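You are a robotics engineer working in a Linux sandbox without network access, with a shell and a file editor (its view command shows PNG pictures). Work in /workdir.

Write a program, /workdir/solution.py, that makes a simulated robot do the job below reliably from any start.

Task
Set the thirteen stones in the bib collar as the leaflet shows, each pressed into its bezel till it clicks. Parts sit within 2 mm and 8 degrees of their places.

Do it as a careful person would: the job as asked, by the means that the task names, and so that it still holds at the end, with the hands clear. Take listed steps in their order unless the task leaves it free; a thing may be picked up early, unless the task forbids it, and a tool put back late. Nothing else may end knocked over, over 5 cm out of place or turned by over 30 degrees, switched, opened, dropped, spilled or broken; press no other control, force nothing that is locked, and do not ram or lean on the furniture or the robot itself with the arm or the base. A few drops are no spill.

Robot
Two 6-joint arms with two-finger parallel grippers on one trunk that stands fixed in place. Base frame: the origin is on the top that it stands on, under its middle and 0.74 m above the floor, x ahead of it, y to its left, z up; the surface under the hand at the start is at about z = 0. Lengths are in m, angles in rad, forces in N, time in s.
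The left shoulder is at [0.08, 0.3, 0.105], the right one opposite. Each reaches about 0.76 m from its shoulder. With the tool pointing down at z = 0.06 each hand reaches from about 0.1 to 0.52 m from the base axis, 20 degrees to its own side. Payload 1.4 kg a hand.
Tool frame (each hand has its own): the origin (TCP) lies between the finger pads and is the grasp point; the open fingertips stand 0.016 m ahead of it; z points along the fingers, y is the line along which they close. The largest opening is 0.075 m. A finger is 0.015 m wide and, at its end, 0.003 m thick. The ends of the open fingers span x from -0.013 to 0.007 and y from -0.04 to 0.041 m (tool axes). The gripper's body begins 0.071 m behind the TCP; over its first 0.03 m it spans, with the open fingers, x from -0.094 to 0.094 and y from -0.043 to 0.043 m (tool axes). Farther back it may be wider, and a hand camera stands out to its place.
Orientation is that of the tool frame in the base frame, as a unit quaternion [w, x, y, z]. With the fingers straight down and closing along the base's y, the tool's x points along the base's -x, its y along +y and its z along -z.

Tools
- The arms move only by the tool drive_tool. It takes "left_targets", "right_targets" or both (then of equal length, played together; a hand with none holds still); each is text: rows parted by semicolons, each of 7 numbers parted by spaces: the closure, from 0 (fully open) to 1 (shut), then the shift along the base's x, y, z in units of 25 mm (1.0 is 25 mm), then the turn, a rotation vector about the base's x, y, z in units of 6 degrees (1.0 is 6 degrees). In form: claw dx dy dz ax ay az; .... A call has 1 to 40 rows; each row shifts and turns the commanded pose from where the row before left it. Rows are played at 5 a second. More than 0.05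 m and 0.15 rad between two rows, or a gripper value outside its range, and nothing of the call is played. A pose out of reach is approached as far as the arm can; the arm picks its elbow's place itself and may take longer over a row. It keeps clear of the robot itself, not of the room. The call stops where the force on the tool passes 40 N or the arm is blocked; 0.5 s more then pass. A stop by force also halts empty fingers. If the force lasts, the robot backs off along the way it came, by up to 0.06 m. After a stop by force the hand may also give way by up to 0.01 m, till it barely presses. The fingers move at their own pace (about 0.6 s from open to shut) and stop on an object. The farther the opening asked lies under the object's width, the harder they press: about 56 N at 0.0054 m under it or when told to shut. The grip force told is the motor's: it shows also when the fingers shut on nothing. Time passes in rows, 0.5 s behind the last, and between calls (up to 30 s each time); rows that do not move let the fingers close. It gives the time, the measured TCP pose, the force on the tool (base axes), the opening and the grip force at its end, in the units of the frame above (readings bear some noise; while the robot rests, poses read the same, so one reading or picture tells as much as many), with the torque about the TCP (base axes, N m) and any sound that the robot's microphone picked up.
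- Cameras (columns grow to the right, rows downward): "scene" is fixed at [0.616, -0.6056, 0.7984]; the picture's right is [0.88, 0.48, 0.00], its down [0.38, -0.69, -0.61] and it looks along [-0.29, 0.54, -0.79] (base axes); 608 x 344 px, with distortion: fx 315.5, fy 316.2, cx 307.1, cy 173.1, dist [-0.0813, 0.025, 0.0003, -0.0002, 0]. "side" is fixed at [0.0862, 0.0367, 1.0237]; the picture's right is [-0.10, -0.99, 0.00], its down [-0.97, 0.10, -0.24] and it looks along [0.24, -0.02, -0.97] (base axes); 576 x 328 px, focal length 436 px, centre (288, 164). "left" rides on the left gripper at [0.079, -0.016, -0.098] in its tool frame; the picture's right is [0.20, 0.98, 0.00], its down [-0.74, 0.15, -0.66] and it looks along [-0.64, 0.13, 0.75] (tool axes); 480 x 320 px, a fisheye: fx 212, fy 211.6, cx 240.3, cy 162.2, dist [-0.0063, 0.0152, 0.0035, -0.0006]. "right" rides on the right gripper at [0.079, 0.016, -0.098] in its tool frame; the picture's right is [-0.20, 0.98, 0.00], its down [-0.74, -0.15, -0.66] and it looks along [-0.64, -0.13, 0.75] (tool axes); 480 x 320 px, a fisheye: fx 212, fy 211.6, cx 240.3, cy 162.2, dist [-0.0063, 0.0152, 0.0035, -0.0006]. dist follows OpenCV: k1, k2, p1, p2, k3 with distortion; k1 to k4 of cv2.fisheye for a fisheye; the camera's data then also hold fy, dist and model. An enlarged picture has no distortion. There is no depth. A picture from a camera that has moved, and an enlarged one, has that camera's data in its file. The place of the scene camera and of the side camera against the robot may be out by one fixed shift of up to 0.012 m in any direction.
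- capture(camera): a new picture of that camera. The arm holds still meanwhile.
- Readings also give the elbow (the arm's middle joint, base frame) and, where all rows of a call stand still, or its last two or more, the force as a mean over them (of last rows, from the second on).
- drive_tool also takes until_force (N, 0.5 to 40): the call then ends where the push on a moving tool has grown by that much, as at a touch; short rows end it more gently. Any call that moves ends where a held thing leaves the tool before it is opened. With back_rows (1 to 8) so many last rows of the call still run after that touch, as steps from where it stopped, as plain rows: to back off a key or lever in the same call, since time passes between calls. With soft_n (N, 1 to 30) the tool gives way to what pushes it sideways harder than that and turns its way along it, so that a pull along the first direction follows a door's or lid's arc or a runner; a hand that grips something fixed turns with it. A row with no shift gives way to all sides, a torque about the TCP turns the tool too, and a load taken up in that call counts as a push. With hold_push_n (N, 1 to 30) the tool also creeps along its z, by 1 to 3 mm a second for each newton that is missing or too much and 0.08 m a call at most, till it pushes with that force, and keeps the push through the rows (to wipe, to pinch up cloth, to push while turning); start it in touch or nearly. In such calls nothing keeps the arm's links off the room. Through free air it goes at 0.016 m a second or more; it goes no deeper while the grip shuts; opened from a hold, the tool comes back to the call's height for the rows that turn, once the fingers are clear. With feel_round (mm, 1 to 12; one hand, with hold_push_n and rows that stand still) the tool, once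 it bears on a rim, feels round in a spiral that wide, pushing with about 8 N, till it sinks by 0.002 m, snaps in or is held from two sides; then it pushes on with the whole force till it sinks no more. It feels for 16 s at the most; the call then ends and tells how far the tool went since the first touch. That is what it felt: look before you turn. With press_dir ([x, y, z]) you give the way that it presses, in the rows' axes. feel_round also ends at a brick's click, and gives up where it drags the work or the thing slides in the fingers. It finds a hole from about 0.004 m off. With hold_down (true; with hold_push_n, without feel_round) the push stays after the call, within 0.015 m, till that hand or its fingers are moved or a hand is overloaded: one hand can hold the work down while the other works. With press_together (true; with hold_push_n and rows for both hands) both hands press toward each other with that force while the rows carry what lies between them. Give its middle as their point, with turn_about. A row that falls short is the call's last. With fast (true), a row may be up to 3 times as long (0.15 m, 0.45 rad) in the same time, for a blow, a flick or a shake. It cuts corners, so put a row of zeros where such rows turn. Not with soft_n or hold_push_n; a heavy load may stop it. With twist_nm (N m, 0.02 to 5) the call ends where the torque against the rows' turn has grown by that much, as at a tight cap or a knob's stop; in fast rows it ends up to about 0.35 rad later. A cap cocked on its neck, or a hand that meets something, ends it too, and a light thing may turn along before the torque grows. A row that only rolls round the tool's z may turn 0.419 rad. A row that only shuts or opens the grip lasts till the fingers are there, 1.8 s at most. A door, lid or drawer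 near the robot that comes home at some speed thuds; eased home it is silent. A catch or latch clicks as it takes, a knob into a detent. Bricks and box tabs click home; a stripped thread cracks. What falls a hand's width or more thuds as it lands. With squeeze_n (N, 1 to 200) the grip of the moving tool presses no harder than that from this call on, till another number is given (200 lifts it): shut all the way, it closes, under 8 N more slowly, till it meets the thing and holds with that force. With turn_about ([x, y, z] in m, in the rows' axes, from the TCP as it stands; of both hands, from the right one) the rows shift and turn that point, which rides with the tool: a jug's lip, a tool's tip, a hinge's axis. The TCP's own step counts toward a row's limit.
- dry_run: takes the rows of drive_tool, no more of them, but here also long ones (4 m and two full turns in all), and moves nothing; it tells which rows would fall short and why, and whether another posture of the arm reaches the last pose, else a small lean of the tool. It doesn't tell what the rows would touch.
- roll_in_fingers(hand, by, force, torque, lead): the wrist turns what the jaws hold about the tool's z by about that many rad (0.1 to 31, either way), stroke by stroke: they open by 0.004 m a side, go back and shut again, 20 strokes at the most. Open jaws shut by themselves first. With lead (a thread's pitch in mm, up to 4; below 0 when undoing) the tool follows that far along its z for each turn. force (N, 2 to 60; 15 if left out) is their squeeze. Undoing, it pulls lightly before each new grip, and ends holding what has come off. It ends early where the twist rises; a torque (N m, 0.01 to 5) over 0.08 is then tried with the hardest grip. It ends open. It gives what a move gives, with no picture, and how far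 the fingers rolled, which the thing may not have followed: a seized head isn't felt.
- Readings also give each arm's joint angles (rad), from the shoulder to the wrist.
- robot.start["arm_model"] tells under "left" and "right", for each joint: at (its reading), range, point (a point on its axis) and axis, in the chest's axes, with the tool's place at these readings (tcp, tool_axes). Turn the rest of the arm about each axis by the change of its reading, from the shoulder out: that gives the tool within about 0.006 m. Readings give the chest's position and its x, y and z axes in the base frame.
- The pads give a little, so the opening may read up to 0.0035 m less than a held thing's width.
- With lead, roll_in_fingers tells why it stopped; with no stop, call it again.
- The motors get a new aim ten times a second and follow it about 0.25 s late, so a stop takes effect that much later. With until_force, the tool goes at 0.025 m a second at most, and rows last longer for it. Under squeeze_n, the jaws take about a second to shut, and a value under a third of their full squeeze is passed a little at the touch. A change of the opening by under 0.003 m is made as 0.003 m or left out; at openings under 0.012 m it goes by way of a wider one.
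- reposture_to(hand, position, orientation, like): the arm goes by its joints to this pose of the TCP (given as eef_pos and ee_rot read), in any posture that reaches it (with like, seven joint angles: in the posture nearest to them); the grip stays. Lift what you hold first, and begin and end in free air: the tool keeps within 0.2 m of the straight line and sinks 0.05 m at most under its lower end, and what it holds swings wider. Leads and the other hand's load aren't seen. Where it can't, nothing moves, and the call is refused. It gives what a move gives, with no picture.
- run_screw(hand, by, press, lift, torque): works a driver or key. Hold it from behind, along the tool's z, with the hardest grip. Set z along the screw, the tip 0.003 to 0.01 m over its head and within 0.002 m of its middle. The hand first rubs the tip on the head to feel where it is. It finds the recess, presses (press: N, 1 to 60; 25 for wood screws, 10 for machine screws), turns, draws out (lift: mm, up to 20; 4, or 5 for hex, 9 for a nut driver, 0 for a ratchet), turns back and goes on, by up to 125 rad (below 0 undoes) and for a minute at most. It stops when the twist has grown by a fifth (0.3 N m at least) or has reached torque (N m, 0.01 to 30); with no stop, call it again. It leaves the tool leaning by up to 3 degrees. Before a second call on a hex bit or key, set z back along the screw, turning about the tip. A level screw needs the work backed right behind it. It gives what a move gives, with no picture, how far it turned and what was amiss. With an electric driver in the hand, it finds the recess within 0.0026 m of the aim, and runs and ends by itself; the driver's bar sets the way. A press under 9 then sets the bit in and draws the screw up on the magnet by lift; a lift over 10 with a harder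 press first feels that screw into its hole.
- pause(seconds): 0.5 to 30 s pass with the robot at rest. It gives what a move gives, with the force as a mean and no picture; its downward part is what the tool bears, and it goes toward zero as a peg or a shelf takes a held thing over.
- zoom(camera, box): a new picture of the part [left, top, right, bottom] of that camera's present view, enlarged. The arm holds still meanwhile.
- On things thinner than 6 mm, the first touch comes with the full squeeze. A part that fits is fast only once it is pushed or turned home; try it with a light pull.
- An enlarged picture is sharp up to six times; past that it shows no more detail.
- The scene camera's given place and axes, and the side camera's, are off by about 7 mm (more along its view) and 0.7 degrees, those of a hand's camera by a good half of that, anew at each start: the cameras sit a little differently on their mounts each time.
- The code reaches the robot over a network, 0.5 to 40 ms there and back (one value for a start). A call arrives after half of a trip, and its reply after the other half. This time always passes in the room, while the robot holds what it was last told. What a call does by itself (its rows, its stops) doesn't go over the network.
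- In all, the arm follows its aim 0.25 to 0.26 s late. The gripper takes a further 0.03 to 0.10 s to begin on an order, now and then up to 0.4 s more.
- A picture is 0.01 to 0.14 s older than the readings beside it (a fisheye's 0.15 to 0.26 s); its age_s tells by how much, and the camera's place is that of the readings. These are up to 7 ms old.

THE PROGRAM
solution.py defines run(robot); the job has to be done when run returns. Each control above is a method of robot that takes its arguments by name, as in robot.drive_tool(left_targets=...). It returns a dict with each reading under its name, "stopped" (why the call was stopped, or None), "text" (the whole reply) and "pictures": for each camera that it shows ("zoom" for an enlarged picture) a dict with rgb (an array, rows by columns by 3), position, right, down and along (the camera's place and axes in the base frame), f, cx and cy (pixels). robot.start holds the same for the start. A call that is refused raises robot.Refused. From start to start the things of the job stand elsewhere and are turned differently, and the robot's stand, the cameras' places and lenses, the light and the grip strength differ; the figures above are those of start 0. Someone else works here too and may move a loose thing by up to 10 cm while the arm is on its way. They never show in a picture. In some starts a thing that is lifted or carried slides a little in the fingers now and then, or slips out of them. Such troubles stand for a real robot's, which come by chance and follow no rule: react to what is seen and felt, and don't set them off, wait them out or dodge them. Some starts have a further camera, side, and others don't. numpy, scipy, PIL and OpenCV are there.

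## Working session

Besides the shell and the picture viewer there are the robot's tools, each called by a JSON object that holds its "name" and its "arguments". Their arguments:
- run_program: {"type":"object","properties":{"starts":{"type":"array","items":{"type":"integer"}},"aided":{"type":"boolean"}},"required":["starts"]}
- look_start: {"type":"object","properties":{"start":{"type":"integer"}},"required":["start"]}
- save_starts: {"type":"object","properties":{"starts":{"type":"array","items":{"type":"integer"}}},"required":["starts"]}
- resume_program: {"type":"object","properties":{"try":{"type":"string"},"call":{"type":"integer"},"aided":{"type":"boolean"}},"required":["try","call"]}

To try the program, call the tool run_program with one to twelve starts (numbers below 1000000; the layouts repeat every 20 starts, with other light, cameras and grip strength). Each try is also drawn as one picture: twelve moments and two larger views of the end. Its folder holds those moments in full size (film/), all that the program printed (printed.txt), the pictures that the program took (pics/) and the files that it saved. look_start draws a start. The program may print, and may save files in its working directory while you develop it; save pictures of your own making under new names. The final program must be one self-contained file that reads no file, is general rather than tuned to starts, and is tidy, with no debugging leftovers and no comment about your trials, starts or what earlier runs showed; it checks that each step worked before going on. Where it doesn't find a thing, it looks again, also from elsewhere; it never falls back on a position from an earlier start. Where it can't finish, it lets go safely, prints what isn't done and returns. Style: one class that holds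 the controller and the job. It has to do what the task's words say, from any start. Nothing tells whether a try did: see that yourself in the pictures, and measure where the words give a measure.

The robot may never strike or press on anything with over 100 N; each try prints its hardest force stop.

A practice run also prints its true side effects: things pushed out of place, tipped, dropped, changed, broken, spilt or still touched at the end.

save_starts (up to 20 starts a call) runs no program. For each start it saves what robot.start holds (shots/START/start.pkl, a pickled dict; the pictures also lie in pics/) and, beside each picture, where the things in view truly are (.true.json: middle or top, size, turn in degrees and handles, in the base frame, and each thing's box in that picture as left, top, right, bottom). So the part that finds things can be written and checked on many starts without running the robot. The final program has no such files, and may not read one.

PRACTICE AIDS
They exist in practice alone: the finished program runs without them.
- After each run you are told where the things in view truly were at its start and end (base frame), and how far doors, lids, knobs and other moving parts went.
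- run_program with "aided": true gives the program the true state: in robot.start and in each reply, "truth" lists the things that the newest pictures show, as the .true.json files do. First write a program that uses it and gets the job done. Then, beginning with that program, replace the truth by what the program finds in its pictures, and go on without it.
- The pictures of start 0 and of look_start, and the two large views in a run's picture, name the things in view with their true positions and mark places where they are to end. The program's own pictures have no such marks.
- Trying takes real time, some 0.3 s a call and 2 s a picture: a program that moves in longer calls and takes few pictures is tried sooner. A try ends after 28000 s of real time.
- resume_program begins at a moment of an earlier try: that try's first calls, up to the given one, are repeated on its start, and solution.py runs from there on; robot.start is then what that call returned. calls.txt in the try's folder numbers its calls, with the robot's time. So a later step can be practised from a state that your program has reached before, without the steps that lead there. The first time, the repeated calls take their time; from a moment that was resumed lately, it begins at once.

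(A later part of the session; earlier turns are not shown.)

{"name": "run_program", "arguments": {"starts": [21,22,24,25,26,28,29,33,35,37,38,39], "aided": true}}

```text
start 21: the program ran to its end; ended at 779 s after 523 calls; force stops 0; side effects: none; picture: runs/030_start21/film.png
truly, at the start (base frame, m): teal round stone middle [0.454, 0.178, 0.018], turned 83.0 degrees; teal round stone middle [0.445, 0.14, 0.018], turned 40.0 degrees; teal round stone middle [0.384, -0.238, 0.018], turned 33.0 degrees; teal round stone middle [0.275, 0.252, 0.018], turned -89.0 degrees; red round stone middle [0.442, -0.329, 0.018], turned 125.0 degrees; red round stone middle [0.449, -0.146, 0.018], turned -74.0 degrees; yellow round stone middle [0.478, 0.209, 0.018], turned -74.0 degrees; purple hexagon stone middle [0.181, -0.019, 0.006], turned -40.0 degrees; green drop stone middle [0.254, 0.15, 0.018], turned 148.0 degrees; white oval stone middle [0.33, 0.297, 0.018], turned 35.0 degrees; white oval stone middle [0.223, 0.245, 0.018], turned 17.0 degrees; blue square stone middle [0.383, -0.346, 0.018], turned 29.0 degrees; blue square stone middle [0.243, -0.151, 0.018], turned -14.0 degrees; beige project board middle [0.365, -0.02, 0.009], turned -90.0 degrees; bib collar middle [0.378, -0.02, 0.015], turned -90.0 degrees; leaflet middle [0.633, -0.012, 0.133], turned -91.0 degrees
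truly, at the end (base frame, m): teal round stone middle [0.351, 0.011, 0.021], turned 51.0 degrees; teal round stone middle [0.35, -0.05, 0.021], turned 52.0 degrees; teal round stone middle [0.392, -0.095, 0.021], turned 78.0 degrees; teal round stone middle [0.395, 0.055, 0.021], turned -58.0 degrees; red round stone middle [0.366, -0.077, 0.021], turned 157.0 degrees; red round stone middle [0.369, 0.037, 0.021], turned -14.0 degrees; yellow round stone middle [0.345, -0.019, 0.021], turned -105.0 degrees; purple hexagon stone middle [0.315, -0.018, 0.021], turned -31.0 degrees; green drop stone middle [0.281, -0.018, 0.021], turned -93.0 degrees; white oval stone middle [0.317, 0.015, 0.021], turned 94.0 degrees; white oval stone middle [0.315, -0.052, 0.021], turned 93.0 degrees; blue square stone middle [0.332, -0.082, 0.021], turned -1.0 degrees; blue square stone middle [0.335, 0.044, 0.021], turned -91.0 degrees; bib collar middle [0.378, -0.02, 0.015], turned -91.0 degrees; beige project board middle [0.365, -0.02, 0.009], turned -90.0 degrees
523 all thirteen stones clicked home
set 13 clock 779 real 1136 prints 1

start 22: the program ran to its end; ended at 947 s after 622 calls; force stops 1, the hardest at 40 N; side effects: none; picture: runs/030_start22/film.png
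truly, at the start (base frame, m): teal round stone middle [0.404, 0.244, 0.018], turned -89.0 degrees; teal round stone middle [0.359, 0.143, 0.018], turned -14.0 degrees; teal round stone middle [0.354, -0.169, 0.018], turned 23.0 degrees; teal round stone middle [0.224, 0.2, 0.018], turned 131.0 degrees; red round stone middle [0.388, -0.258, 0.018], turned 172.0 degrees; red round stone middle [0.402, -0.185, 0.018], turned -28.0 degrees; yellow round stone middle [0.398, 0.195, 0.018], turned 29.0 degrees; purple hexagon stone middle [0.231, -0.291, 0.018], turned -176.0 degrees; green drop stone middle [0.259, 0.369, 0.018], turned 16.0 degrees; white oval stone middle [0.301, 0.39, 0.006], turned -77.0 degrees; white oval stone middle [0.18, 0.19, 0.018], turned -43.0 degrees; blue square stone middle [0.337, -0.275, 0.018], turned 123.0 degrees; blue square stone middle [0.299, -0.328, 0.006], turned -12.0 degrees; beige project board middle [0.315, 0.03, 0.009], turned -90.0 degrees; bib collar middle [0.328, 0.03, 0.015], turned -90.0 degrees; leaflet middle [0.573, 0.03, 0.133], turned -90.0 degrees
truly, at the end (base frame, m): teal round stone middle [0.338, 0.107, 0.021], turned -106.0 degrees; teal round stone middle [0.295, 0.001, 0.021], turned -74.0 degrees; teal round stone middle [0.338, -0.043, 0.021], turned 47.0 degrees; teal round stone middle [0.295, 0.062, 0.021], turned 114.0 degrees; red round stone middle [0.312, -0.025, 0.021], turned -150.0 degrees; red round stone middle [0.312, 0.089, 0.021], turned -95.0 degrees; yellow round stone middle [0.289, 0.032, 0.021], turned 8.0 degrees; purple hexagon stone middle [0.259, 0.032, 0.021], turned -89.0 degrees; green drop stone middle [0.225, 0.032, 0.021], turned -92.0 degrees; white oval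 stone middle [0.26, -0.002, 0.021], turned -89.0 degrees; white oval stone middle [0.26, 0.065, 0.021], turned 89.0 degrees; blue square stone middle [0.277, 0.095, 0.021], turned 90.0 degrees; blue square stone middle [0.278, -0.032, 0.021], turned -179.0 degrees; bib collar middle [0.323, 0.032, 0.015], turned -90.0 degrees; beige project board middle [0.315, 0.03, 0.009], turned -90.0 degrees; leaflet middle [0.573, 0.03, 0.133], turned -90.0 degrees
392 trying again: stopped in row 1 (right hand): the force on the tool passed 
431 trying again: the white stone is not where it was
466 trying again: no hand can get a view of the white stone
set 13 clock 947 real 1384 prints 6

start 24: the program ran to its end; ended at 899 s after 572 calls; force stops 0; side effects: none; picture: runs/030_start24/film.png
truly, at the start (base frame, m): teal round stone middle [0.356, -0.003, 0.018], turned 40.0 degrees; teal round stone middle [0.29, -0.021, 0.018], turned -87.0 degrees; teal round stone middle [0.395, 0.033, 0.018], turned -50.0 degrees; teal round stone middle [0.129, 0.023, 0.018], turned 129.0 degrees; red round stone middle [0.658, -0.195, 0.018], turned 117.0 degrees; red round stone middle [0.59, -0.163, 0.018], turned -103.0 degrees; yellow round stone middle [0.397, 0.076, 0.018], turned -142.0 degrees; purple hexagon stone middle [0.506, -0.318, 0.018], turned 100.0 degrees; green drop stone middle [0.214, -0.066, 0.018], turned 102.0 degrees; white oval stone middle [0.22, 0.155, 0.018], turned 73.0 degrees; white oval stone middle [0.129, 0.085, 0.018], turned 116.0 degrees; blue square stone middle [0.596, -0.284, 0.018], turned -81.0 degrees; blue square stone middle [0.315, -0.215, 0.018], turned -1.0 degrees; bib collar middle [0.423, -0.1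, 0.015], turned -45.0 degrees; beige project board middle [0.414, -0.11, 0.009], turned -45.0 degrees; leaflet middle [0.593, 0.084, 0.133], turned -45.0 degrees
truly, at the end (base frame, m): teal round stone middle [0.484, -0.14, 0.021], turned 82.0 degrees; teal round stone middle [0.379, -0.097, 0.021], turned -106.0 degrees; teal round stone middle [0.422, -0.14, 0.021], turned -173.0 degrees; teal round stone middle [0.377, -0.035, 0.021], turned 80.0 degrees; red round stone middle [0.453, -0.146, 0.021], turned 136.0 degrees; red round stone middle [0.372, -0.066, 0.021], turned -69.0 degrees; yellow round stone middle [0.396, -0.122, 0.021], turned 82.0 degrees; purple hexagon stone middle [0.375, -0.144, 0.021], turned 75.0 degrees; green drop stone middle [0.351, -0.168, 0.021], turned -45.0 degrees; white oval stone middle [0.4, -0.167, 0.021], turned -46.0 degrees; white oval stone middle [0.352, -0.119, 0.021], turned 134.0 degrees; blue square stone middle [0.433, -0.175, 0.021], turned -45.0 degrees; blue square stone middle [0.343, -0.086, 0.021], turned 45.0 degrees; bib collar middle [0.42, -0.098, 0.015], turned -45.0 degrees; beige project board middle [0.414, -0.11, 0.009], turned -45.0 degrees; leaflet middle [0.593, 0.084, 0.133], turned -45.0 degrees
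133 trying again: the teal stone is not where it was
136 trying again: the teal stone is not where it was
572 all thirteen stones clicked home
set 13 clock 899 real 1316 prints 3

start 25: the program ran to its end; ended at 754 s after 494 calls; force stops 0; side effects: none; picture: runs/030_start25/film.png
truly, at the start (base frame, m): teal round stone middle [0.382, 0.19, 0.018], turned -158.0 degrees; teal round stone middle [0.475, 0.2, 0.018], turned 126.0 degrees; teal round stone middle [0.352, -0.168, 0.018], turned -69.0 degrees; teal round stone middle [0.29, 0.285, 0.018], turned -159.0 degrees; red round stone middle [0.347, -0.35, 0.018], turned -120.0 degrees; red round stone middle [0.5, -0.14, 0.018], turned -48.0 degrees; yellow round stone middle [0.345, 0.168, 0.018], turned -11.0 degrees; purple hexagon stone middle [0.198, -0.056, 0.006], turned -44.0 degrees; green drop stone middle [0.23, 0.23, 0.018], turned 116.0 degrees; white oval stone middle [0.355, 0.282, 0.018], turned -80.0 degrees; white oval stone middle [0.184, 0.185, 0.006], turned -116.0 degrees; blue square stone middle [0.425, -0.284, 0.018], turned 177.0 degrees; blue square stone middle [0.27, -0.188, 0.018], turned 32.0 degrees; beige project board middle [0.365, -0.02, 0.009], turned -90.0 degrees; bib collar middle [0.378, -0.02, 0.015], turned -90.0 degrees; leaflet middle [0.633, 0.001, 0.133], turned -90.0 degrees
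truly, at the end (base frame, m): teal round stone middle [0.349, -0.048, 0.021], turned 98.0 degrees; teal round stone middle [0.349, 0.013, 0.021], turned 155.0 degrees; teal round stone middle [0.391, -0.093, 0.021], turned -119.0 degrees; teal round stone middle [0.392, 0.057, 0.021], turned 154.0 degrees; red round stone middle [0.366, -0.075, 0.021], turned -110.0 degrees; red round stone middle [0.367, 0.039, 0.021], turned -21.0 degrees; yellow round stone middle [0.343, -0.018, 0.021], turned -71.0 degrees; purple hexagon stone middle [0.313, -0.017, 0.021], turned 89.0 degrees; green drop stone middle [0.279, -0.017, 0.021], turned -89.0 degrees; white oval stone middle [0.314, -0.051, 0.021], turned -88.0 degrees; white oval stone middle [0.314, 0.016, 0.021], turned -92.0 degrees; blue square stone middle [0.331, -0.081, 0.021], turned -180.0 degrees; blue square stone middle [0.332, 0.046, 0.021], turned 0.0 degrees; bib collar middle [0.377, -0.018, 0.015], turned -91.0 degrees; beige project board middle [0.365, -0.02, 0.009], turned -90.0 degrees
368 trying again: the white stone is not where it was
494 all thirteen stones clicked home
set 13 clock 754 real 1129 prints 2

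start 26: the program ran to its end; ended at 1033 s after 663 calls; force stops 0; side effects: none; picture: runs/030_start26/film.png
truly, at the start (base frame, m): teal round stone middle [0.326, 0.152, 0.018], turned 108.0 degrees; teal round stone middle [0.452, 0.167, 0.018], turned 102.0 degrees; teal round stone middle [0.455, -0.185, 0.018], turned 48.0 degrees; teal round stone middle [0.195, 0.151, 0.006], turned -75.0 degrees; red round stone middle [0.428, -0.327, 0.018], turned -8.0 degrees; red round stone middle [0.429, -0.242, 0.018], turned -158.0 degrees; yellow round stone middle [0.437, 0.133, 0.018], turned 180.0 degrees; purple hexagon stone middle [0.191, -0.192, 0.006], turned 39.0 degrees; green drop stone middle [0.312, 0.334, 0.006], turned 5.0 degrees; white oval stone middle [0.438, 0.259, 0.018], turned 127.0 degrees; white oval stone middle [0.276, 0.102, 0.018], turned 99.0 degrees; blue square stone middle [0.363, -0.382, 0.006], turned -147.0 degrees; blue square stone middle [0.194, -0.153, 0.006], turned 99.0 degrees; beige project board middle [0.365, -0.02, 0.009], turned -90.0 degrees; bib collar middle [0.378, -0.02, 0.015], turned -90.0 degrees; leaflet middle [0.631, -0.061, 0.133], turned -92.0 degrees
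truly, at the end (base frame, m): teal round stone middle [0.352, 0.009, 0.021], turned 90.0 degrees; teal round stone middle [0.395, 0.052, 0.021], turned 71.0 degrees; teal round stone middle [0.394, -0.098, 0.021], turned 61.0 degrees; teal round stone middle [0.352, -0.053, 0.021], turned -81.0 degrees; red round stone middle [0.368, -0.079, 0.021], turned 34.0 degrees; red round stone middle [0.37, 0.035, 0.021], turned 139.0 degrees; yellow round stone middle [0.346, -0.022, 0.021], turned 128.0 degrees; purple hexagon stone middle [0.316, -0.022, 0.021], turned -93.0 degrees; green drop stone middle [0.282, -0.021, 0.021], turned -91.0 degrees; white oval stone middle [0.317, 0.012, 0.021], turned 93.0 degrees; white oval stone middle [0.317, -0.056, 0.021], turned 92.0 degrees; blue square stone middle [0.334, -0.085, 0.021], turned -90.0 degrees; blue square stone middle [0.335, 0.041, 0.021], turned 90.0 degrees; bib collar middle [0.38, -0.022, 0.015], turned -91.0 degrees; beige project board middle [0.365, -0.02, 0.009], turned -90.0 degrees
559 trying again: the right fingers did not get the purple stone
663 all thirteen stones clicked home
set 13 clock 1033 real 1458 prints 2

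start 28: the program ran to its end; ended at 727 s after 472 calls; force stops 0; side effects: none; picture: runs/030_start28/film.png
truly, at the start (base frame, m): teal round stone middle [0.393, 0.002, 0.018], turned -59.0 degrees; teal round stone middle [0.392, -0.261, 0.018], turned -33.0 degrees; teal round stone middle [0.421, -0.307, 0.018], turned -51.0 degrees; teal round stone middle [0.305, 0.154, 0.018], turned 94.0 degrees; red round stone middle [0.352, -0.371, 0.018], turned 1.0 degrees; red round stone middle [0.491, -0.295, 0.018], turned -156.0 degrees; yellow round stone middle [0.401, 0.043, 0.018], turned -30.0 degrees; purple hexagon stone middle [0.277, -0.452, 0.018], turned 175.0 degrees; green drop stone middle [0.217, 0.126, 0.018], turned 144.0 degrees; white oval stone middle [0.361, 0.236, 0.006], turned -175.0 degrees; white oval stone middle [0.313, 0.0, 0.018], turned -80.0 degrees; blue square stone middle [0.406, -0.403, 0.018], turned 14.0 degrees; blue square stone middle [0.226, -0.199, 0.018], turned -146.0 degrees; beige project board middle [0.365, -0.12, 0.009], turned -90.0 degrees; bib collar middle [0.378, -0.12, 0.015], turned -90.0 degrees; leaflet middle [0.637, -0.116, 0.133], turned -89.0 degrees
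truly, at the end (base frame, m): teal round stone middle [0.351, -0.093, 0.021], turned 17.0 degrees; teal round stone middle [0.352, -0.155, 0.021], turned -8.0 degrees; teal round stone middle [0.395, -0.198, 0.021], turned -33.0 degrees; teal round stone middle [0.393, -0.049, 0.021], turned -179.0 degrees; red round stone middle [0.37, -0.181, 0.021], turned 37.0 degrees; red round stone middle [0.368, -0.067, 0.021], turned -53.0 degrees; yellow round stone middle [0.346, -0.124, 0.021], turned -153.0 degrees; purple hexagon stone middle [0.316, -0.125, 0.021], turned -89.0 degrees; green drop stone middle [0.282, -0.125, 0.021], turned -90.0 degrees; white oval stone middle [0.316, -0.091, 0.021], turned -84.0 degrees; white oval stone middle [0.317, -0.158, 0.021], turned -90.0 degrees; blue square stone middle [0.335, -0.187, 0.021], turned 0.0 degrees; blue square stone middle [0.333, -0.061, 0.021], turned -180.0 degrees; bib collar middle [0.379, -0.124, 0.015], turned -89.0 degrees; beige project board middle [0.365, -0.12, 0.009], turned -90.0 degrees; leaflet middle [0.637, -0.116, 0.133], turned -89.0 degrees
472 all thirteen stones clicked home
set 13 clock 726 real 1033 prints 1

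start 29: the program ran to its end; ended at 800 s after 654 calls; force stops 0; side effects: none; picture: runs/030_start29/film.png
truly, at the start (base frame, m): teal round stone middle [0.488, -0.179, 0.018], turned -158.0 degrees; teal round stone middle [0.468, 0.121, 0.018], turned 37.0 degrees; teal round stone middle [0.329, -0.193, 0.018], turned -75.0 degrees; teal round stone middle [0.248, 0.171, 0.018], turned -128.0 degrees; red round stone middle [0.441, -0.257, 0.018], turned 130.0 degrees; red round stone middle [0.434, -0.156, 0.018], turned 38.0 degrees; yellow round stone middle [0.399, 0.119, 0.018], turned 106.0 degrees; purple hexagon stone middle [0.198, -0.154, 0.006], turned -118.0 degrees; green drop stone middle [0.268, 0.271, 0.018], turned 88.0 degrees; white oval stone middle [0.418, 0.244, 0.018], turned -146.0 degrees; white oval stone middle [0.22, 0.216, 0.018], turned 121.0 degrees; blue square stone middle [0.448, -0.31, 0.018], turned 85.0 degrees; blue square stone middle [0.264, -0.284, 0.018], turned 171.0 degrees; beige project board middle [0.365, -0.02, 0.009], turned -90.0 degrees; bib collar middle [0.378, -0.02, 0.015], turned -90.0 degrees; leaflet middle [0.632, -0.023, 0.133], turned -92.0 degrees
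truly, at the end (base frame, m): teal round stone middle [0.352, -0.048, 0.021], turned 156.0 degrees; teal round stone middle [0.352, 0.013, 0.021], turned -38.0 degrees; teal round stone middle [0.394, -0.093, 0.021], turned -65.0 degrees; teal round stone middle [0.395, 0.057, 0.021], turned -177.0 degrees; red round stone middle [0.369, -0.075, 0.021], turned 172.0 degrees; red round stone middle [0.369, 0.039, 0.021], turned 170.0 degrees; yellow round stone middle [0.346, -0.018, 0.021], turned 148.0 degrees; purple hexagon stone middle [0.316, -0.018, 0.021], turned -90.0 degrees; green drop stone middle [0.282, -0.017, 0.021], turned -90.0 degrees; white oval stone middle [0.317, -0.052, 0.021], turned -89.0 degrees; white oval stone middle [0.317, 0.016, 0.021], turned 93.0 degrees; blue square stone middle [0.334, -0.081, 0.021], turned 90.0 degrees; blue square stone middle [0.334, 0.046, 0.021], turned 179.0 degrees; bib collar middle [0.379, -0.018, 0.015], turned -90.0 degrees; beige project board middle [0.365, -0.02, 0.009], turned -90.0 degrees
373 trying again: no hand can get a view of the white stone
410 trying again: the white stone is not where it was
413 trying again: the white stone is not where it was
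set 13 clock 800 real 1235 prints 6

start 33: the program ran to its end; ended at 933 s after 783 calls; force stops 0; side effects: none; picture: runs/030_start33/film.png
truly, at the start (base frame, m): teal round stone middle [0.419, -0.246, 0.018], turned 86.0 degrees; teal round stone middle [0.431, 0.104, 0.018], turned 100.0 degrees; teal round stone middle [0.49, -0.298, 0.018], turned -179.0 degrees; teal round stone middle [0.28, 0.231, 0.006], turned 59.0 degrees; red round stone middle [0.359, -0.474, 0.006], turned 44.0 degrees; red round stone middle [0.364, -0.321, 0.018], turned 43.0 degrees; yellow round stone middle [0.482, 0.008, 0.018], turned 88.0 degrees; purple hexagon stone middle [0.149, -0.296, 0.006], turned -121.0 degrees; green drop stone middle [0.312, 0.081, 0.018], turned 61.0 degrees; white oval stone middle [0.445, 0.161, 0.018], turned 44.0 degrees; white oval stone middle [0.197, 0.067, 0.006], turned -19.0 degrees; blue square stone middle [0.344, -0.432, 0.018], turned -81.0 degrees; blue square stone middle [0.193, -0.177, 0.006], turned 151.0 degrees; beige project board middle [0.365, -0.12, 0.009], turned -90.0 degrees; bib collar middle [0.378, -0.12, 0.015], turned -90.0 degrees; leaflet middle [0.636, -0.069, 0.133], turned -91.0 degrees
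truly, at the end (base frame, m): teal round stone middle [0.349, -0.15, 0.021], turned 109.0 degrees; teal round stone middle [0.349, -0.089, 0.021], turned 39.0 degrees; teal round stone middle [0.392, -0.194, 0.021], turned -72.0 degrees; teal round stone middle [0.391, -0.045, 0.021], turned 40.0 degrees; red round stone middle [0.366, -0.177, 0.021], turned 136.0 degrees; red round stone middle [0.366, -0.063, 0.021], turned 51.0 degrees; yellow round stone middle [0.343, -0.12, 0.021], turned 95.0 degrees; purple hexagon stone middle [0.313, -0.12, 0.021], turned -150.0 degrees; green drop stone middle [0.279, -0.12, 0.021], turned -92.0 degrees; white oval stone middle [0.314, -0.086, 0.021], turned 93.0 degrees; white oval stone middle [0.314, -0.154, 0.021], turned -94.0 degrees; blue square stone middle [0.331, -0.183, 0.021], turned -90.0 degrees; blue square stone middle [0.331, -0.056, 0.021], turned 0.0 degrees; bib collar middle [0.376, -0.12, 0.015], turned -90.0 degrees; beige project board middle [0.365, -0.12, 0.009], turned -90.0 degrees
783 all thirteen stones clicked home
set 13 clock 933 real 1415 prints 1

start 35: the program ran to its end; ended at 801 s after 529 calls; force stops 0; side effects: none; picture: runs/030_start35/film.png
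truly, at the start (base frame, m): teal round stone middle [0.326, 0.035, 0.018], turned -96.0 degrees; teal round stone middle [0.437, -0.26, 0.018], turned 149.0 degrees; teal round stone middle [0.477, -0.268, 0.018], turned -112.0 degrees; teal round stone middle [0.164, 0.096, 0.006], turned 51.0 degrees; red round stone middle [0.486, -0.356, 0.018], turned -148.0 degrees; red round stone middle [0.397, -0.321, 0.018], turned -174.0 degrees; yellow round stone middle [0.383, 0.001, 0.018], turned 32.0 degrees; purple hexagon stone middle [0.246, -0.284, 0.018], turned 176.0 degrees; green drop stone middle [0.293, 0.124, 0.018], turned 87.0 degrees; white oval stone middle [0.415, 0.16, 0.018], turned -97.0 degrees; white oval stone middle [0.254, 0.213, 0.018], turned 41.0 degrees; blue square stone middle [0.439, -0.397, 0.018], turned 36.0 degrees; blue square stone middle [0.199, -0.23, 0.006], turned 82.0 degrees; beige project board middle [0.365, -0.12, 0.009], turned -90.0 degrees; bib collar middle [0.378, -0.12, 0.015], turned -90.0 degrees; leaflet middle [0.626, -0.106, 0.133], turned -90.0 degrees
truly, at the end (base frame, m): teal round stone middle [0.394, -0.198, 0.021], turned 13.0 degrees; teal round stone middle [0.352, -0.092, 0.021], turned 178.0 degrees; teal round stone middle [0.352, -0.154, 0.021], turned -157.0 degrees; teal round stone middle [0.394, -0.048, 0.021], turned -55.0 degrees; red round stone middle [0.369, -0.18, 0.021], turned -43.0 degrees; red round stone middle [0.369, -0.066, 0.021], turned -145.0 degrees; yellow round stone middle [0.346, -0.123, 0.021], turned -71.0 degrees; purple hexagon stone middle [0.316, -0.123, 0.021], turned -150.0 degrees; green drop stone middle [0.282, -0.123, 0.021], turned -89.0 degrees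; white oval stone middle [0.317, -0.089, 0.021], turned -90.0 degrees; white oval stone middle [0.317, -0.157, 0.021], turned 88.0 degrees; blue square stone middle [0.334, -0.186, 0.021], turned 88.0 degrees; blue square stone middle [0.334, -0.06, 0.021], turned 90.0 degrees; bib collar middle [0.379, -0.123, 0.015], turned -90.0 degrees; beige project board middle [0.365, -0.12, 0.009], turned -90.0 degrees; leaflet middle [0.626, -0.106, 0.133], turned -90.0 degrees
147 trying again: the teal stone is not where it was
383 trying again: what looked like a white stone has not its shape
529 all thirteen stones clicked home
set 13 clock 801 real 1170 prints 3

start 37: the program ran to its end; ended at 867 s after 597 calls; force stops 0; side effects: none; picture: runs/030_start37/film.png
truly, at the start (base frame, m): teal round stone middle [0.431, 0.03, 0.018], turned -83.0 degrees; teal round stone middle [0.443, 0.08, 0.018], turned 98.0 degrees; teal round stone middle [0.489, -0.324, 0.018], turned -40.0 degrees; teal round stone middle [0.234, 0.038, 0.018], turned 15.0 degrees; red round stone middle [0.446, -0.386, 0.018], turned 81.0 degrees; red round stone middle [0.384, -0.265, 0.018], turned -169.0 degrees; yellow round stone middle [0.332, -0.232, 0.018], turned -97.0 degrees; purple hexagon stone middle [0.201, -0.257, 0.006], turned -115.0 degrees; green drop stone middle [0.219, 0.131, 0.018], turned 139.0 degrees; white oval stone middle [0.474, 0.158, 0.018], turned -43.0 degrees; white oval stone middle [0.258, 0.125, 0.018], turned 3.0 degrees; blue square stone middle [0.441, -0.457, 0.018], turned -101.0 degrees; blue square stone middle [0.197, -0.137, 0.006], turned -91.0 degrees; beige project board middle [0.365, -0.12, 0.009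], turned -90.0 degrees; bib collar middle [0.378, -0.12, 0.015], turned -90.0 degrees; leaflet middle [0.637, -0.13, 0.133], turned -90.0 degrees
truly, at the end (base frame, m): teal round stone middle [0.352, -0.154, 0.021], turned 153.0 degrees; teal round stone middle [0.392, -0.047, 0.021], turned -125.0 degrees; teal round stone middle [0.397, -0.196, 0.021], turned 48.0 degrees; teal round stone middle [0.35, -0.092, 0.021], turned -1.0 degrees; red round stone middle [0.37, -0.179, 0.021], turned 109.0 degrees; red round stone middle [0.367, -0.065, 0.021], turned -127.0 degrees; yellow round stone middle [0.345, -0.123, 0.021], turned -130.0 degrees; purple hexagon stone middle [0.315, -0.124, 0.021], turned -88.0 degrees; green drop stone middle [0.282, -0.125, 0.021], turned -89.0 degrees; white oval stone middle [0.315, -0.09, 0.021], turned -85.0 degrees; white oval stone middle [0.318, -0.158, 0.021], turned 92.0 degrees; blue square stone middle [0.336, -0.187, 0.021], turned -88.0 degrees; blue square stone middle [0.332, -0.06, 0.021], turned -87.0 degrees; bib collar middle [0.379, -0.122, 0.015], turned -88.0 degrees; beige project board middle [0.365, -0.12, 0.009], turned -90.0 degrees; leaflet middle [0.637, -0.13, 0.133], turned -90.0 degrees
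377 trying again: no hand can get a view of the white stone
395 trying again: the left hand does not come to rest where it should
597 all thirteen stones clicked home
set 13 clock 867 real 1233 prints 3

start 38: the program ran to its end; ended at 755 s after 529 calls; force stops 0; side effects: none; picture: runs/030_start38/film.png
truly, at the start (base frame, m): teal round stone middle [0.417, -0.241, 0.018], turned -6.0 degrees; teal round stone middle [0.427, 0.067, 0.018], turned 71.0 degrees; teal round stone middle [0.401, -0.281, 0.018], turned -171.0 degrees; teal round stone middle [0.294, 0.162, 0.018], turned 110.0 degrees; red round stone middle [0.361, -0.38, 0.018], turned -28.0 degrees; red round stone middle [0.479, -0.305, 0.018], turned -168.0 degrees; yellow round stone middle [0.471, 0.071, 0.018], turned 74.0 degrees; purple hexagon stone middle [0.197, -0.332, 0.006], turned -127.0 degrees; green drop stone middle [0.312, 0.203, 0.018], turned -115.0 degrees; white oval stone middle [0.391, 0.172, 0.018], turned -151.0 degrees; white oval stone middle [0.293, 0.027, 0.018], turned 158.0 degrees; blue square stone middle [0.367, -0.44, 0.018], turned -89.0 degrees; blue square stone middle [0.249, -0.266, 0.018], turned 0.0 degrees; beige project board middle [0.365, -0.12, 0.009], turned -90.0 degrees; bib collar middle [0.378, -0.12, 0.015], turned -90.0 degrees; leaflet middle [0.636, -0.15, 0.133], turned -89.0 degrees
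truly, at the end (base frame, m): teal round stone middle [0.346, -0.152, 0.021], turned 20.0 degrees; teal round stone middle [0.346, -0.091, 0.021], turned -23.0 degrees; teal round stone middle [0.388, -0.196, 0.021], turned -159.0 degrees; teal round stone middle [0.388, -0.047, 0.021], turned -27.0 degrees; red round stone middle [0.363, -0.179, 0.021], turned 0.0 degrees; red round stone middle [0.363, -0.065, 0.021], turned 156.0 degrees; yellow round stone middle [0.34, -0.122, 0.021], turned 27.0 degrees; purple hexagon stone middle [0.31, -0.122, 0.021], turned -149.0 degrees; green drop stone middle [0.276, -0.122, 0.021], turned -92.0 degrees; white oval stone middle [0.311, -0.088, 0.021], turned -89.0 degrees; white oval stone middle [0.311, -0.155, 0.021], turned 90.0 degrees; blue square stone middle [0.328, -0.185, 0.021], turned -90.0 degrees; blue square stone middle [0.328, -0.058, 0.021], turned 0.0 degrees; bib collar middle [0.373, -0.122, 0.015], turned -90.0 degrees; beige project board middle [0.365, -0.12, 0.009], turned -90.0 degrees; leaflet middle [0.636, -0.15, 0.133], turned -89.0 degrees
529 all thirteen stones clicked home
set 13 clock 756 real 1149 prints 1

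start 39: the program ran to its end; ended at 840 s after 534 calls; force stops 0; side effects: none; picture: runs/030_start39/film.png
truly, at the start (base frame, m): teal round stone middle [0.319, 0.048, 0.018], turned -112.0 degrees; teal round stone middle [0.42, 0.09, 0.018], turned 157.0 degrees; teal round stone middle [0.386, -0.188, 0.018], turned 40.0 degrees; teal round stone middle [0.19, 0.226, 0.018], turned 147.0 degrees; red round stone middle [0.414, -0.329, 0.018], turned 130.0 degrees; red round stone middle [0.38, -0.252, 0.018], turned 68.0 degrees; yellow round stone middle [0.445, 0.124, 0.018], turned 32.0 degrees; purple hexagon stone middle [0.217, -0.316, 0.018], turned 165.0 degrees; green drop stone middle [0.176, -0.078, 0.018], turned -156.0 degrees; white oval stone middle [0.429, 0.196, 0.018], turned 145.0 degrees; white oval stone middle [0.14, 0.106, 0.006], turned -174.0 degrees; blue square stone middle [0.366, -0.378, 0.018], turned 26.0 degrees; blue square stone middle [0.217, -0.19, 0.018], turned -171.0 degrees; beige project board middle [0.315, -0.07, 0.009], turned -90.0 degrees; bib collar middle [0.328, -0.07, 0.015], turned -90.0 degrees; leaflet middle [0.575, -0.046, 0.133], turned -89.0 degrees
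truly, at the end (base frame, m): teal round stone middle [0.298, -0.104, 0.021], turned -40.0 degrees; teal round stone middle [0.298, -0.042, 0.021], turned 131.0 degrees; teal round stone middle [0.341, -0.147, 0.021], turned 52.0 degrees; teal round stone middle [0.34, 0.002, 0.021], turned 145.0 degrees; red round stone middle [0.316, -0.13, 0.021], turned -154.0 degrees; red round stone middle [0.315, -0.016, 0.021], turned 107.0 degrees; yellow round stone middle [0.292, -0.073, 0.021], turned -10.0 degrees; purple hexagon stone middle [0.262, -0.073, 0.021], turned 151.0 degrees; green drop stone middle [0.228, -0.073, 0.021], turned -90.0 degrees; white oval stone middle [0.263, -0.039, 0.021], turned 91.0 degrees; white oval stone middle [0.263, -0.107, 0.021], turned 89.0 degrees; blue square stone middle [0.281, -0.136, 0.021], turned 1.0 degrees; blue square stone middle [0.28, -0.01, 0.021], turned -89.0 degrees; bib collar middle [0.326, -0.073, 0.015], turned -90.0 degrees; beige project board middle [0.315, -0.07, 0.009], turned -90.0 degrees; leaflet middle [0.575, -0.046, 0.133], turned -89.0 degrees
534 all thirteen stones clicked home
set 13 clock 840 real 1198 prints 1
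```

```bash
cd /workdir; cp -r src src_030; grep "PRINT\|   !" runs/030_*/events.txt | grep -v "all thirteen" | cut -c1-260; cat src/25_arm.py
```

```text
runs/030_start22/events.txt:392 610    ! drive_tool stopped in row 1 (right hand): the force on the tool passed its limit at 40 N (the readings are from after the stop); the commanded pose is now the measured one []
runs/030_start22/events.txt:392 610 PRINT trying again: stopped in row 1 (right hand): the force on the tool passed its limit at 40 N (the readings are from after the stop); the commanded pose is now the measured one
runs/030_start22/events.txt:431 664 PRINT trying again: the white stone is not where it was
runs/030_start22/events.txt:466 715 PRINT trying again: no hand can get a view of the white stone
runs/030_start22/events.txt:473 718 PRINT trying again: no hand can get a view of the white stone
runs/030_start22/events.txt:479 722 PRINT trying again: the white stone is not where it was
runs/030_start24/events.txt:133 247 PRINT trying again: the teal stone is not where it was
runs/030_start24/events.txt:136 249 PRINT trying again: the teal stone is not where it was
runs/030_start25/events.txt:368 557 PRINT trying again: the white stone is not where it was
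runs/030_start26/events.txt:559 860 PRINT trying again: the right fingers did not get the purple stone
runs/030_start29/events.txt:373 559 PRINT trying again: no hand can get a view of the white stone
runs/030_start29/events.txt:410 612 PRINT trying again: the white stone is not where it was
runs/030_start29/events.txt:413 615 PRINT trying again: the white stone is not where it was
runs/030_start29/events.txt:540 640 PRINT trying again: no hand can take the white stone
runs/030_start29/events.txt:567 662 PRINT trying again: what looked like a white stone has not its shape
runs/030_start35/events.txt:147 239 PRINT trying again: the teal stone is not where it was
runs/030_start35/events.txt:383 583 PRINT trying again: what looked like a white stone has not its shape
runs/030_start37/events.txt:377 562 PRINT trying again: no hand can get a view of the white stone
runs/030_start37/events.txt:395 592 PRINT trying again: the left hand does not come to rest where it should

# ---------------------------------------------------------------- the arms

FULL_OPENING = 75 * MM
TIP_Z = 17.3 * MM
STIFFNESS = np.array([80.0, 80.0, 80.0, 10.0, 10.0, 10.0])
LEAST_ELBOW = 38 * DEG  # any straighter, and the joints' friction reads as a large force

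# How far an arm stays behind its command: each joint's sag, each joint's friction, and a shift of the tool.
LAG = np.r_[np.zeros(6), DEG * np.array([0.15, 0.65, 0.3, 0.22, 0.22, 0.22]), np.zeros(3)]
LAG_SPREAD = np.r_[DEG * np.array([0.05, 0.25, 0.2, 0.15, 0.05, 0.05]), 0.5 * LAG[6:12], [1.5 * MM] * 3]
LAG_NOISE = np.array([0.8 * MM, 0.8 * MM, 1.3 * MM] + [0.2 * DEG] * 3)
CALIBRATION_SPREAD = np.r_[DEG * np.array([0.5, 1.0, 1.0, 4.0, 2.5, 3.0]), [0.03] * 3,
                           DEG * np.array([0.5, 0.8, 3.0]), [0.3 * DEG] * 3, [3 * MM] * 3]


def read_pose(reply, side):
    w, x, y, z = reply[side + "_ee_rot"]
    return pose(Rotation.from_quat([x, y, z, w]).as_matrix(), reply[side + "_eef_pos"])


def new_arm(start, side):
    """An arm's chain of joints, its camera, and room for their calibration."""
    model = start["arm_model"][side]
    used = norm(model["axis"], axis=1) > 0.5
    chest = pose(np.transpose(start["chest axes"]), start["chest position"])
    tool = pose(Rotation.from_matrix(np.transpose(model["tool_axes"])).as_matrix(), model["tcp"])
    lens = as_view(start["pictures"][side])
    mount = inv(read_pose(start, side)) @ lens.pose
    points = placed(chest, np.array(model["point"])[used])
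    return Record(side=side, inward=-np.sign(points[0, 1]), used=used, points=points,
                  axes=unit(np.array(model["axis"])[used] @ rot_of(chest).T), tool=chest @ tool,
                  start=np.array(model["at"])[used], limits=np.array(model["range"])[used],
                  lens=lens, told_mount=mount, mount=mount, errors=np.zeros(18), sightings=[],
                  bias=np.zeros(3), pairs=[], command=read_pose(start, side), aim=None, in_step=False,
                  lag=LAG, lag_doubt=np.diag(LAG_SPREAD**2), stops=np.full(6, np.inf),
                  opening=FULL_OPENING, held=None, shunned=[], way_back=[])


def learn_bias(arm, camera):
    """The told tool position is off by a fixed shift and the told camera is not: tell the two apart."""
    arm.pairs.append((rot_of(arm.reading), pos_of(camera) - pos_of(arm.reading) - arm.bias))
    matrix = np.vstack([np.c_[rot, -np.eye(3)] for rot, _ in arm.pairs] + [0.15 * np.eye(6)[3:]])
    solution = np.linalg.lstsq(matrix, np.hstack([shift for _, shift in arm.pairs] + [np.zeros(3)]), rcond=None)[0]
    arm.told_mount, arm.bias = pose(rot_of(arm.told_mount), solution[:3]), solution[3:]
    arm.reading = camera @ inv(arm.told_mount)


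def chain(arm, joints):
    """Tool poses and Jacobians as the motors have them."""
    rots = turn(arm.axes * (joints - arm.start)[..., None])
    links = pose(rots, arm.points - (rots @ arm.points[..., None])[..., 0])
    frame, frames = np.eye(4), []
    for i in range(6):
        frame = frame @ links[..., i, :, :]
        frames.append(frame)
    frames = np.stack(frames, -3)
    tool = frame @ arm.tool
    axes = (rot_of(frames) @ arm.axes[..., None])[..., 0]
    levers = pos_of(tool)[..., None, :] - placed(frames, arm.points[:, None])[..., 0, :]
    return tool, np.concatenate([np.cross(axes, levers), axes], -1).swapaxes(-1, -2)


def joint_lag(arm, ways):
    return arm.lag[:6] + arm.lag[6:12] * ways


def learn_lag(arm, ways):
    """Refine the arm's lag from where it came to rest in free air, its joints having last turned these ways.

    A rest far from the expected one shows that the robot holds another command than it is thought to."""
    if arm.joints[3] > 70 * DEG and arm.aim[3] - arm.joints[3] > 1.5 * DEG:
        arm.stops[3] = arm.joints[3] - 0.7 * DEG
        return
    jacobian = chain(arm, arm.joints)[1]
    terms = np.c_[jacobian, jacobian * ways, np.eye(6)[:, :3]]
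    surprise = gap(arm.reading, arm.command) - terms @ arm.lag
    arm.in_step = norm(surprise[:3]) < 9 * MM and norm(surprise[3:]) < 1.5 * DEG
    noise = LAG_NOISE**2 * max(1, np.mean((surprise / LAG_NOISE)**2) / 2)
    gain = arm.lag_doubt @ terms.T @ inv(terms @ arm.lag_doubt @ terms.T + np.diag(noise))
    arm.lag = arm.lag + gain @ surprise
    arm.lag_doubt = arm.lag_doubt - gain @ terms @ arm.lag_doubt + np.diag((0.03 * LAG_SPREAD)**2)


def base_error(arm, errors):
    rot = turn(errors[9:12])
    return pose(rot, arm.points[0] - rot @ arm.points[0] + errors[6:9])


def tool_pose(arm, joints, errors=None):
    """Where the tool truly is at these joint readings."""
    errors = arm.errors if errors is None else errors
    return base_error(arm, errors) @ chain(arm, joints + errors[:6])[0] @ pose(pos=errors[15:])


def camera_mount(arm, errors=None):
    """The camera's true pose on the tool; a turn of the mount leaves the fingertips where they are seen."""
    twist = turn((arm.errors if errors is None else errors)[12:15])
    return pose(twist, TIP_Z * (UP - twist @ UP)) @ arm.mount


def solve_chain(arm, goals, joints, low, high, rounds=14):
    """Joint angles for the goals; at a joint's end the place is kept and the tool leans."""
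    weights = np.array([1, 1, 1, 0.03, 0.03, 0.03])
    for _ in range(rounds):
        tool, jacobian = chain(arm, joints)
        miss, jacobian = (gap(tool, goals) * weights)[..., None], jacobian * weights[:, None]
        for _ in range(2):
            back = jacobian.swapaxes(-1, -2)
            step = np.linalg.solve(back @ jacobian + 1e-6 * np.eye(6), back @ miss)[..., 0]
            stuck = ((joints <= low) & (step < 0)) | ((joints >= high) & (step > 0))
            jacobian = jacobian * ~stuck[..., None, :]
        joints = np.clip(joints + step * 0.5 / np.maximum(0.5, np.abs(step).max(-1, keepdims=True)), low, high)
    return joints


def joints_read(arm, told, near):
    return solve_chain(arm, told, near, -np.inf, np.inf, 4)


def joints_for(arm, goals, near=None):
    """Joint readings that truly bring the tool to the goals, and whether they reach them."""
    offsets = arm.errors[:6]
    low = arm.limits[:, 0] + np.maximum(offsets, 0) + 2.5 * DEG
    low[2] = LEAST_ELBOW
    high = np.minimum(arm.limits[:, 1] + np.minimum(offsets, 0) - 2.5 * DEG, arm.stops + offsets)
    if near is None:
        outward = pos_of(goals) - arm.points[0]
        bearing = np.arctan2(outward[..., 1], outward[..., 0])
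        roll = (np.arctan2(-goals[..., 0, 1], goals[..., 1, 1]) - bearing + np.pi) % (2 * np.pi) - np.pi
        near = (arm.start + np.multiply.outer(bearing * arm.axes[0, 2] - arm.start[0], np.eye(6)[0])
                + np.multiply.outer(roll * np.sign(arm.axes[5, 2]) - arm.start[5], np.eye(6)[5]))
    ends = inv(base_error(arm, arm.errors)) @ goals @ pose(pos=-arm.errors[15:])
    joints = solve_chain(arm, ends, np.clip(near, low, high), low, high)
    miss = gap(tool_pose(arm, joints - offsets), goals)
    return joints - offsets, (norm(miss[..., :3], axis=-1) < 0.5 * MM) & (norm(miss[..., 3:], axis=-1) < 0.7 * DEG)


def column(arm):
    """Where the arm's first axis stands."""
    return arm.points[0, :2] + arm.errors[6:8]


def upright_posture(arm, bearing, radius, height):
    """Joint readings with the fingers straight down, at a bearing toward the other arm's side."""
    place = np.r_[column(arm) + radius * circle(bearing * arm.inward), height]
    return joints_for(arm, pose(tool_rot(bearing * arm.inward, 0.0), place))[0]


def calibrate(arm):
    """Fit the joints' zeros, the base's place and the hand's seat to sightings of the collar.

    Gives each sighting's misfit in millimetres."""
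    joints, cameras = map(np.array, zip(*arm.sightings))
    tools = cameras @ inv(arm.mount)

    def misses(errors):
        seen = tool_pose(arm, joints, errors) @ camera_mount(arm, errors) @ inv(arm.mount)
        return gap(seen, tools) / ([0.7 * MM, 0.7 * MM, 0.5 * MM] + [0.17 * DEG] * 3)

    def misfit(errors):
        miss = misses(errors).ravel()
        return np.r_[miss / (1 + (miss / 3)**2)**0.25, errors / CALIBRATION_SPREAD]
    arm.errors = least_squares(misfit, arm.errors, x_scale=CALIBRATION_SPREAD).x
    return 0.7 * norm(misses(arm.errors)[:, :3], axis=1)


def finger(z_top):
    """Corners of a finger's end up to a height, with y measured outward from its pad."""
    thickness = np.interp(z_top, [-7, 16], [6.2, 2.6])
    back = np.interp(z_top, [-7, 16], [-26, -5])
    return MM * np.array([(x, y, z) for z, t, xs in ((16, 2.6, (6, -5)), (z_top, thickness, (6.3, back)))
                          for x in xs for y in (0, t)])


def both_fingers(points, opening):
    return [(points + [0, opening / 2, 0]) * [1, side, 1] for side in (1, -1)]


def hand_underside(width, play):
    """Points under the hand, its fingers taking up the room from a width to some play on either side."""
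    levels = [TIP_Z / MM, 15, 12, 9, 6, 2, -2, -8, -15, -23, -30, -37, -39.5, -42, -44]
    z, across, out = combinations(levels, [0, 0.5, 1], [0, 0.5, 1])
    back = np.interp(z, [-44, -37, -23, 16], [-100, -70, -42, -8.5])
    thickness = np.interp(z, [-44, -7, 16], [22, 6.2, 2.6]) + play / MM
    fingers = MM * np.c_[7.5 + (back - 7.5) * across, thickness * out, np.where(z < -20, z + 5, z)]
    rail = np.transpose(combinations([-105, -45, 15], np.linspace(-55, 55, 7), [-59]))
    camera = [(x, y, z) for x, z in ((87, -90), (98, -107)) for y in np.linspace(-35, 35, 8)]
    return np.vstack(both_fingers(fingers, width) + [MM * rail, MM * np.array(camera)])


def hand_corners(opening):
    """A few points that outline the underside of the hand."""
    finger_line = MM * np.array([(6, 3, 17.3), (-5, 3, 17.3), (-42, 12, -23), (-70, 20, -37), (-100, 22, -44)])
    body = [(x, y, z) for x, z, half in ((15, -62, 55), (-45, -62, 55), (-105, -62, 55), (-110, -130, 30),
                                         (85, -92, 30), (96, -109, 30)) for y in (-half, half)]
    return np.vstack(both_fingers(finger_line, opening) + [TIP_Z * UP, MM * np.array(body)])


def crowding(arm, joints):
    """How near the hand comes to the arm's own column and the robot's mast, as a cost; infinite if too near."""
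    points = placed(chain(arm, joints)[0], hand_corners(FULL_OPENING))[..., :2]
    nearest = np.minimum(norm(points - arm.points[0, :2], axis=-1), norm(points, axis=-1)).min(-1)
    return np.where(joints[..., 1] < -55 * DEG, np.inf, np.interp(nearest, [0.015, 0.09], [1, 0], left=np.inf))


def strain(arm, places):
    """How awkward places are for an arm with its fingers straight down."""
    distances = norm(places[..., :2] - column(arm), axis=-1)
    return np.interp(distances, [0.1, 0.2, 0.3, 0.42, 0.46, 0.5, 1.0], [2, 0.2, 0, 0.1, 0.6, 2, 7])
```

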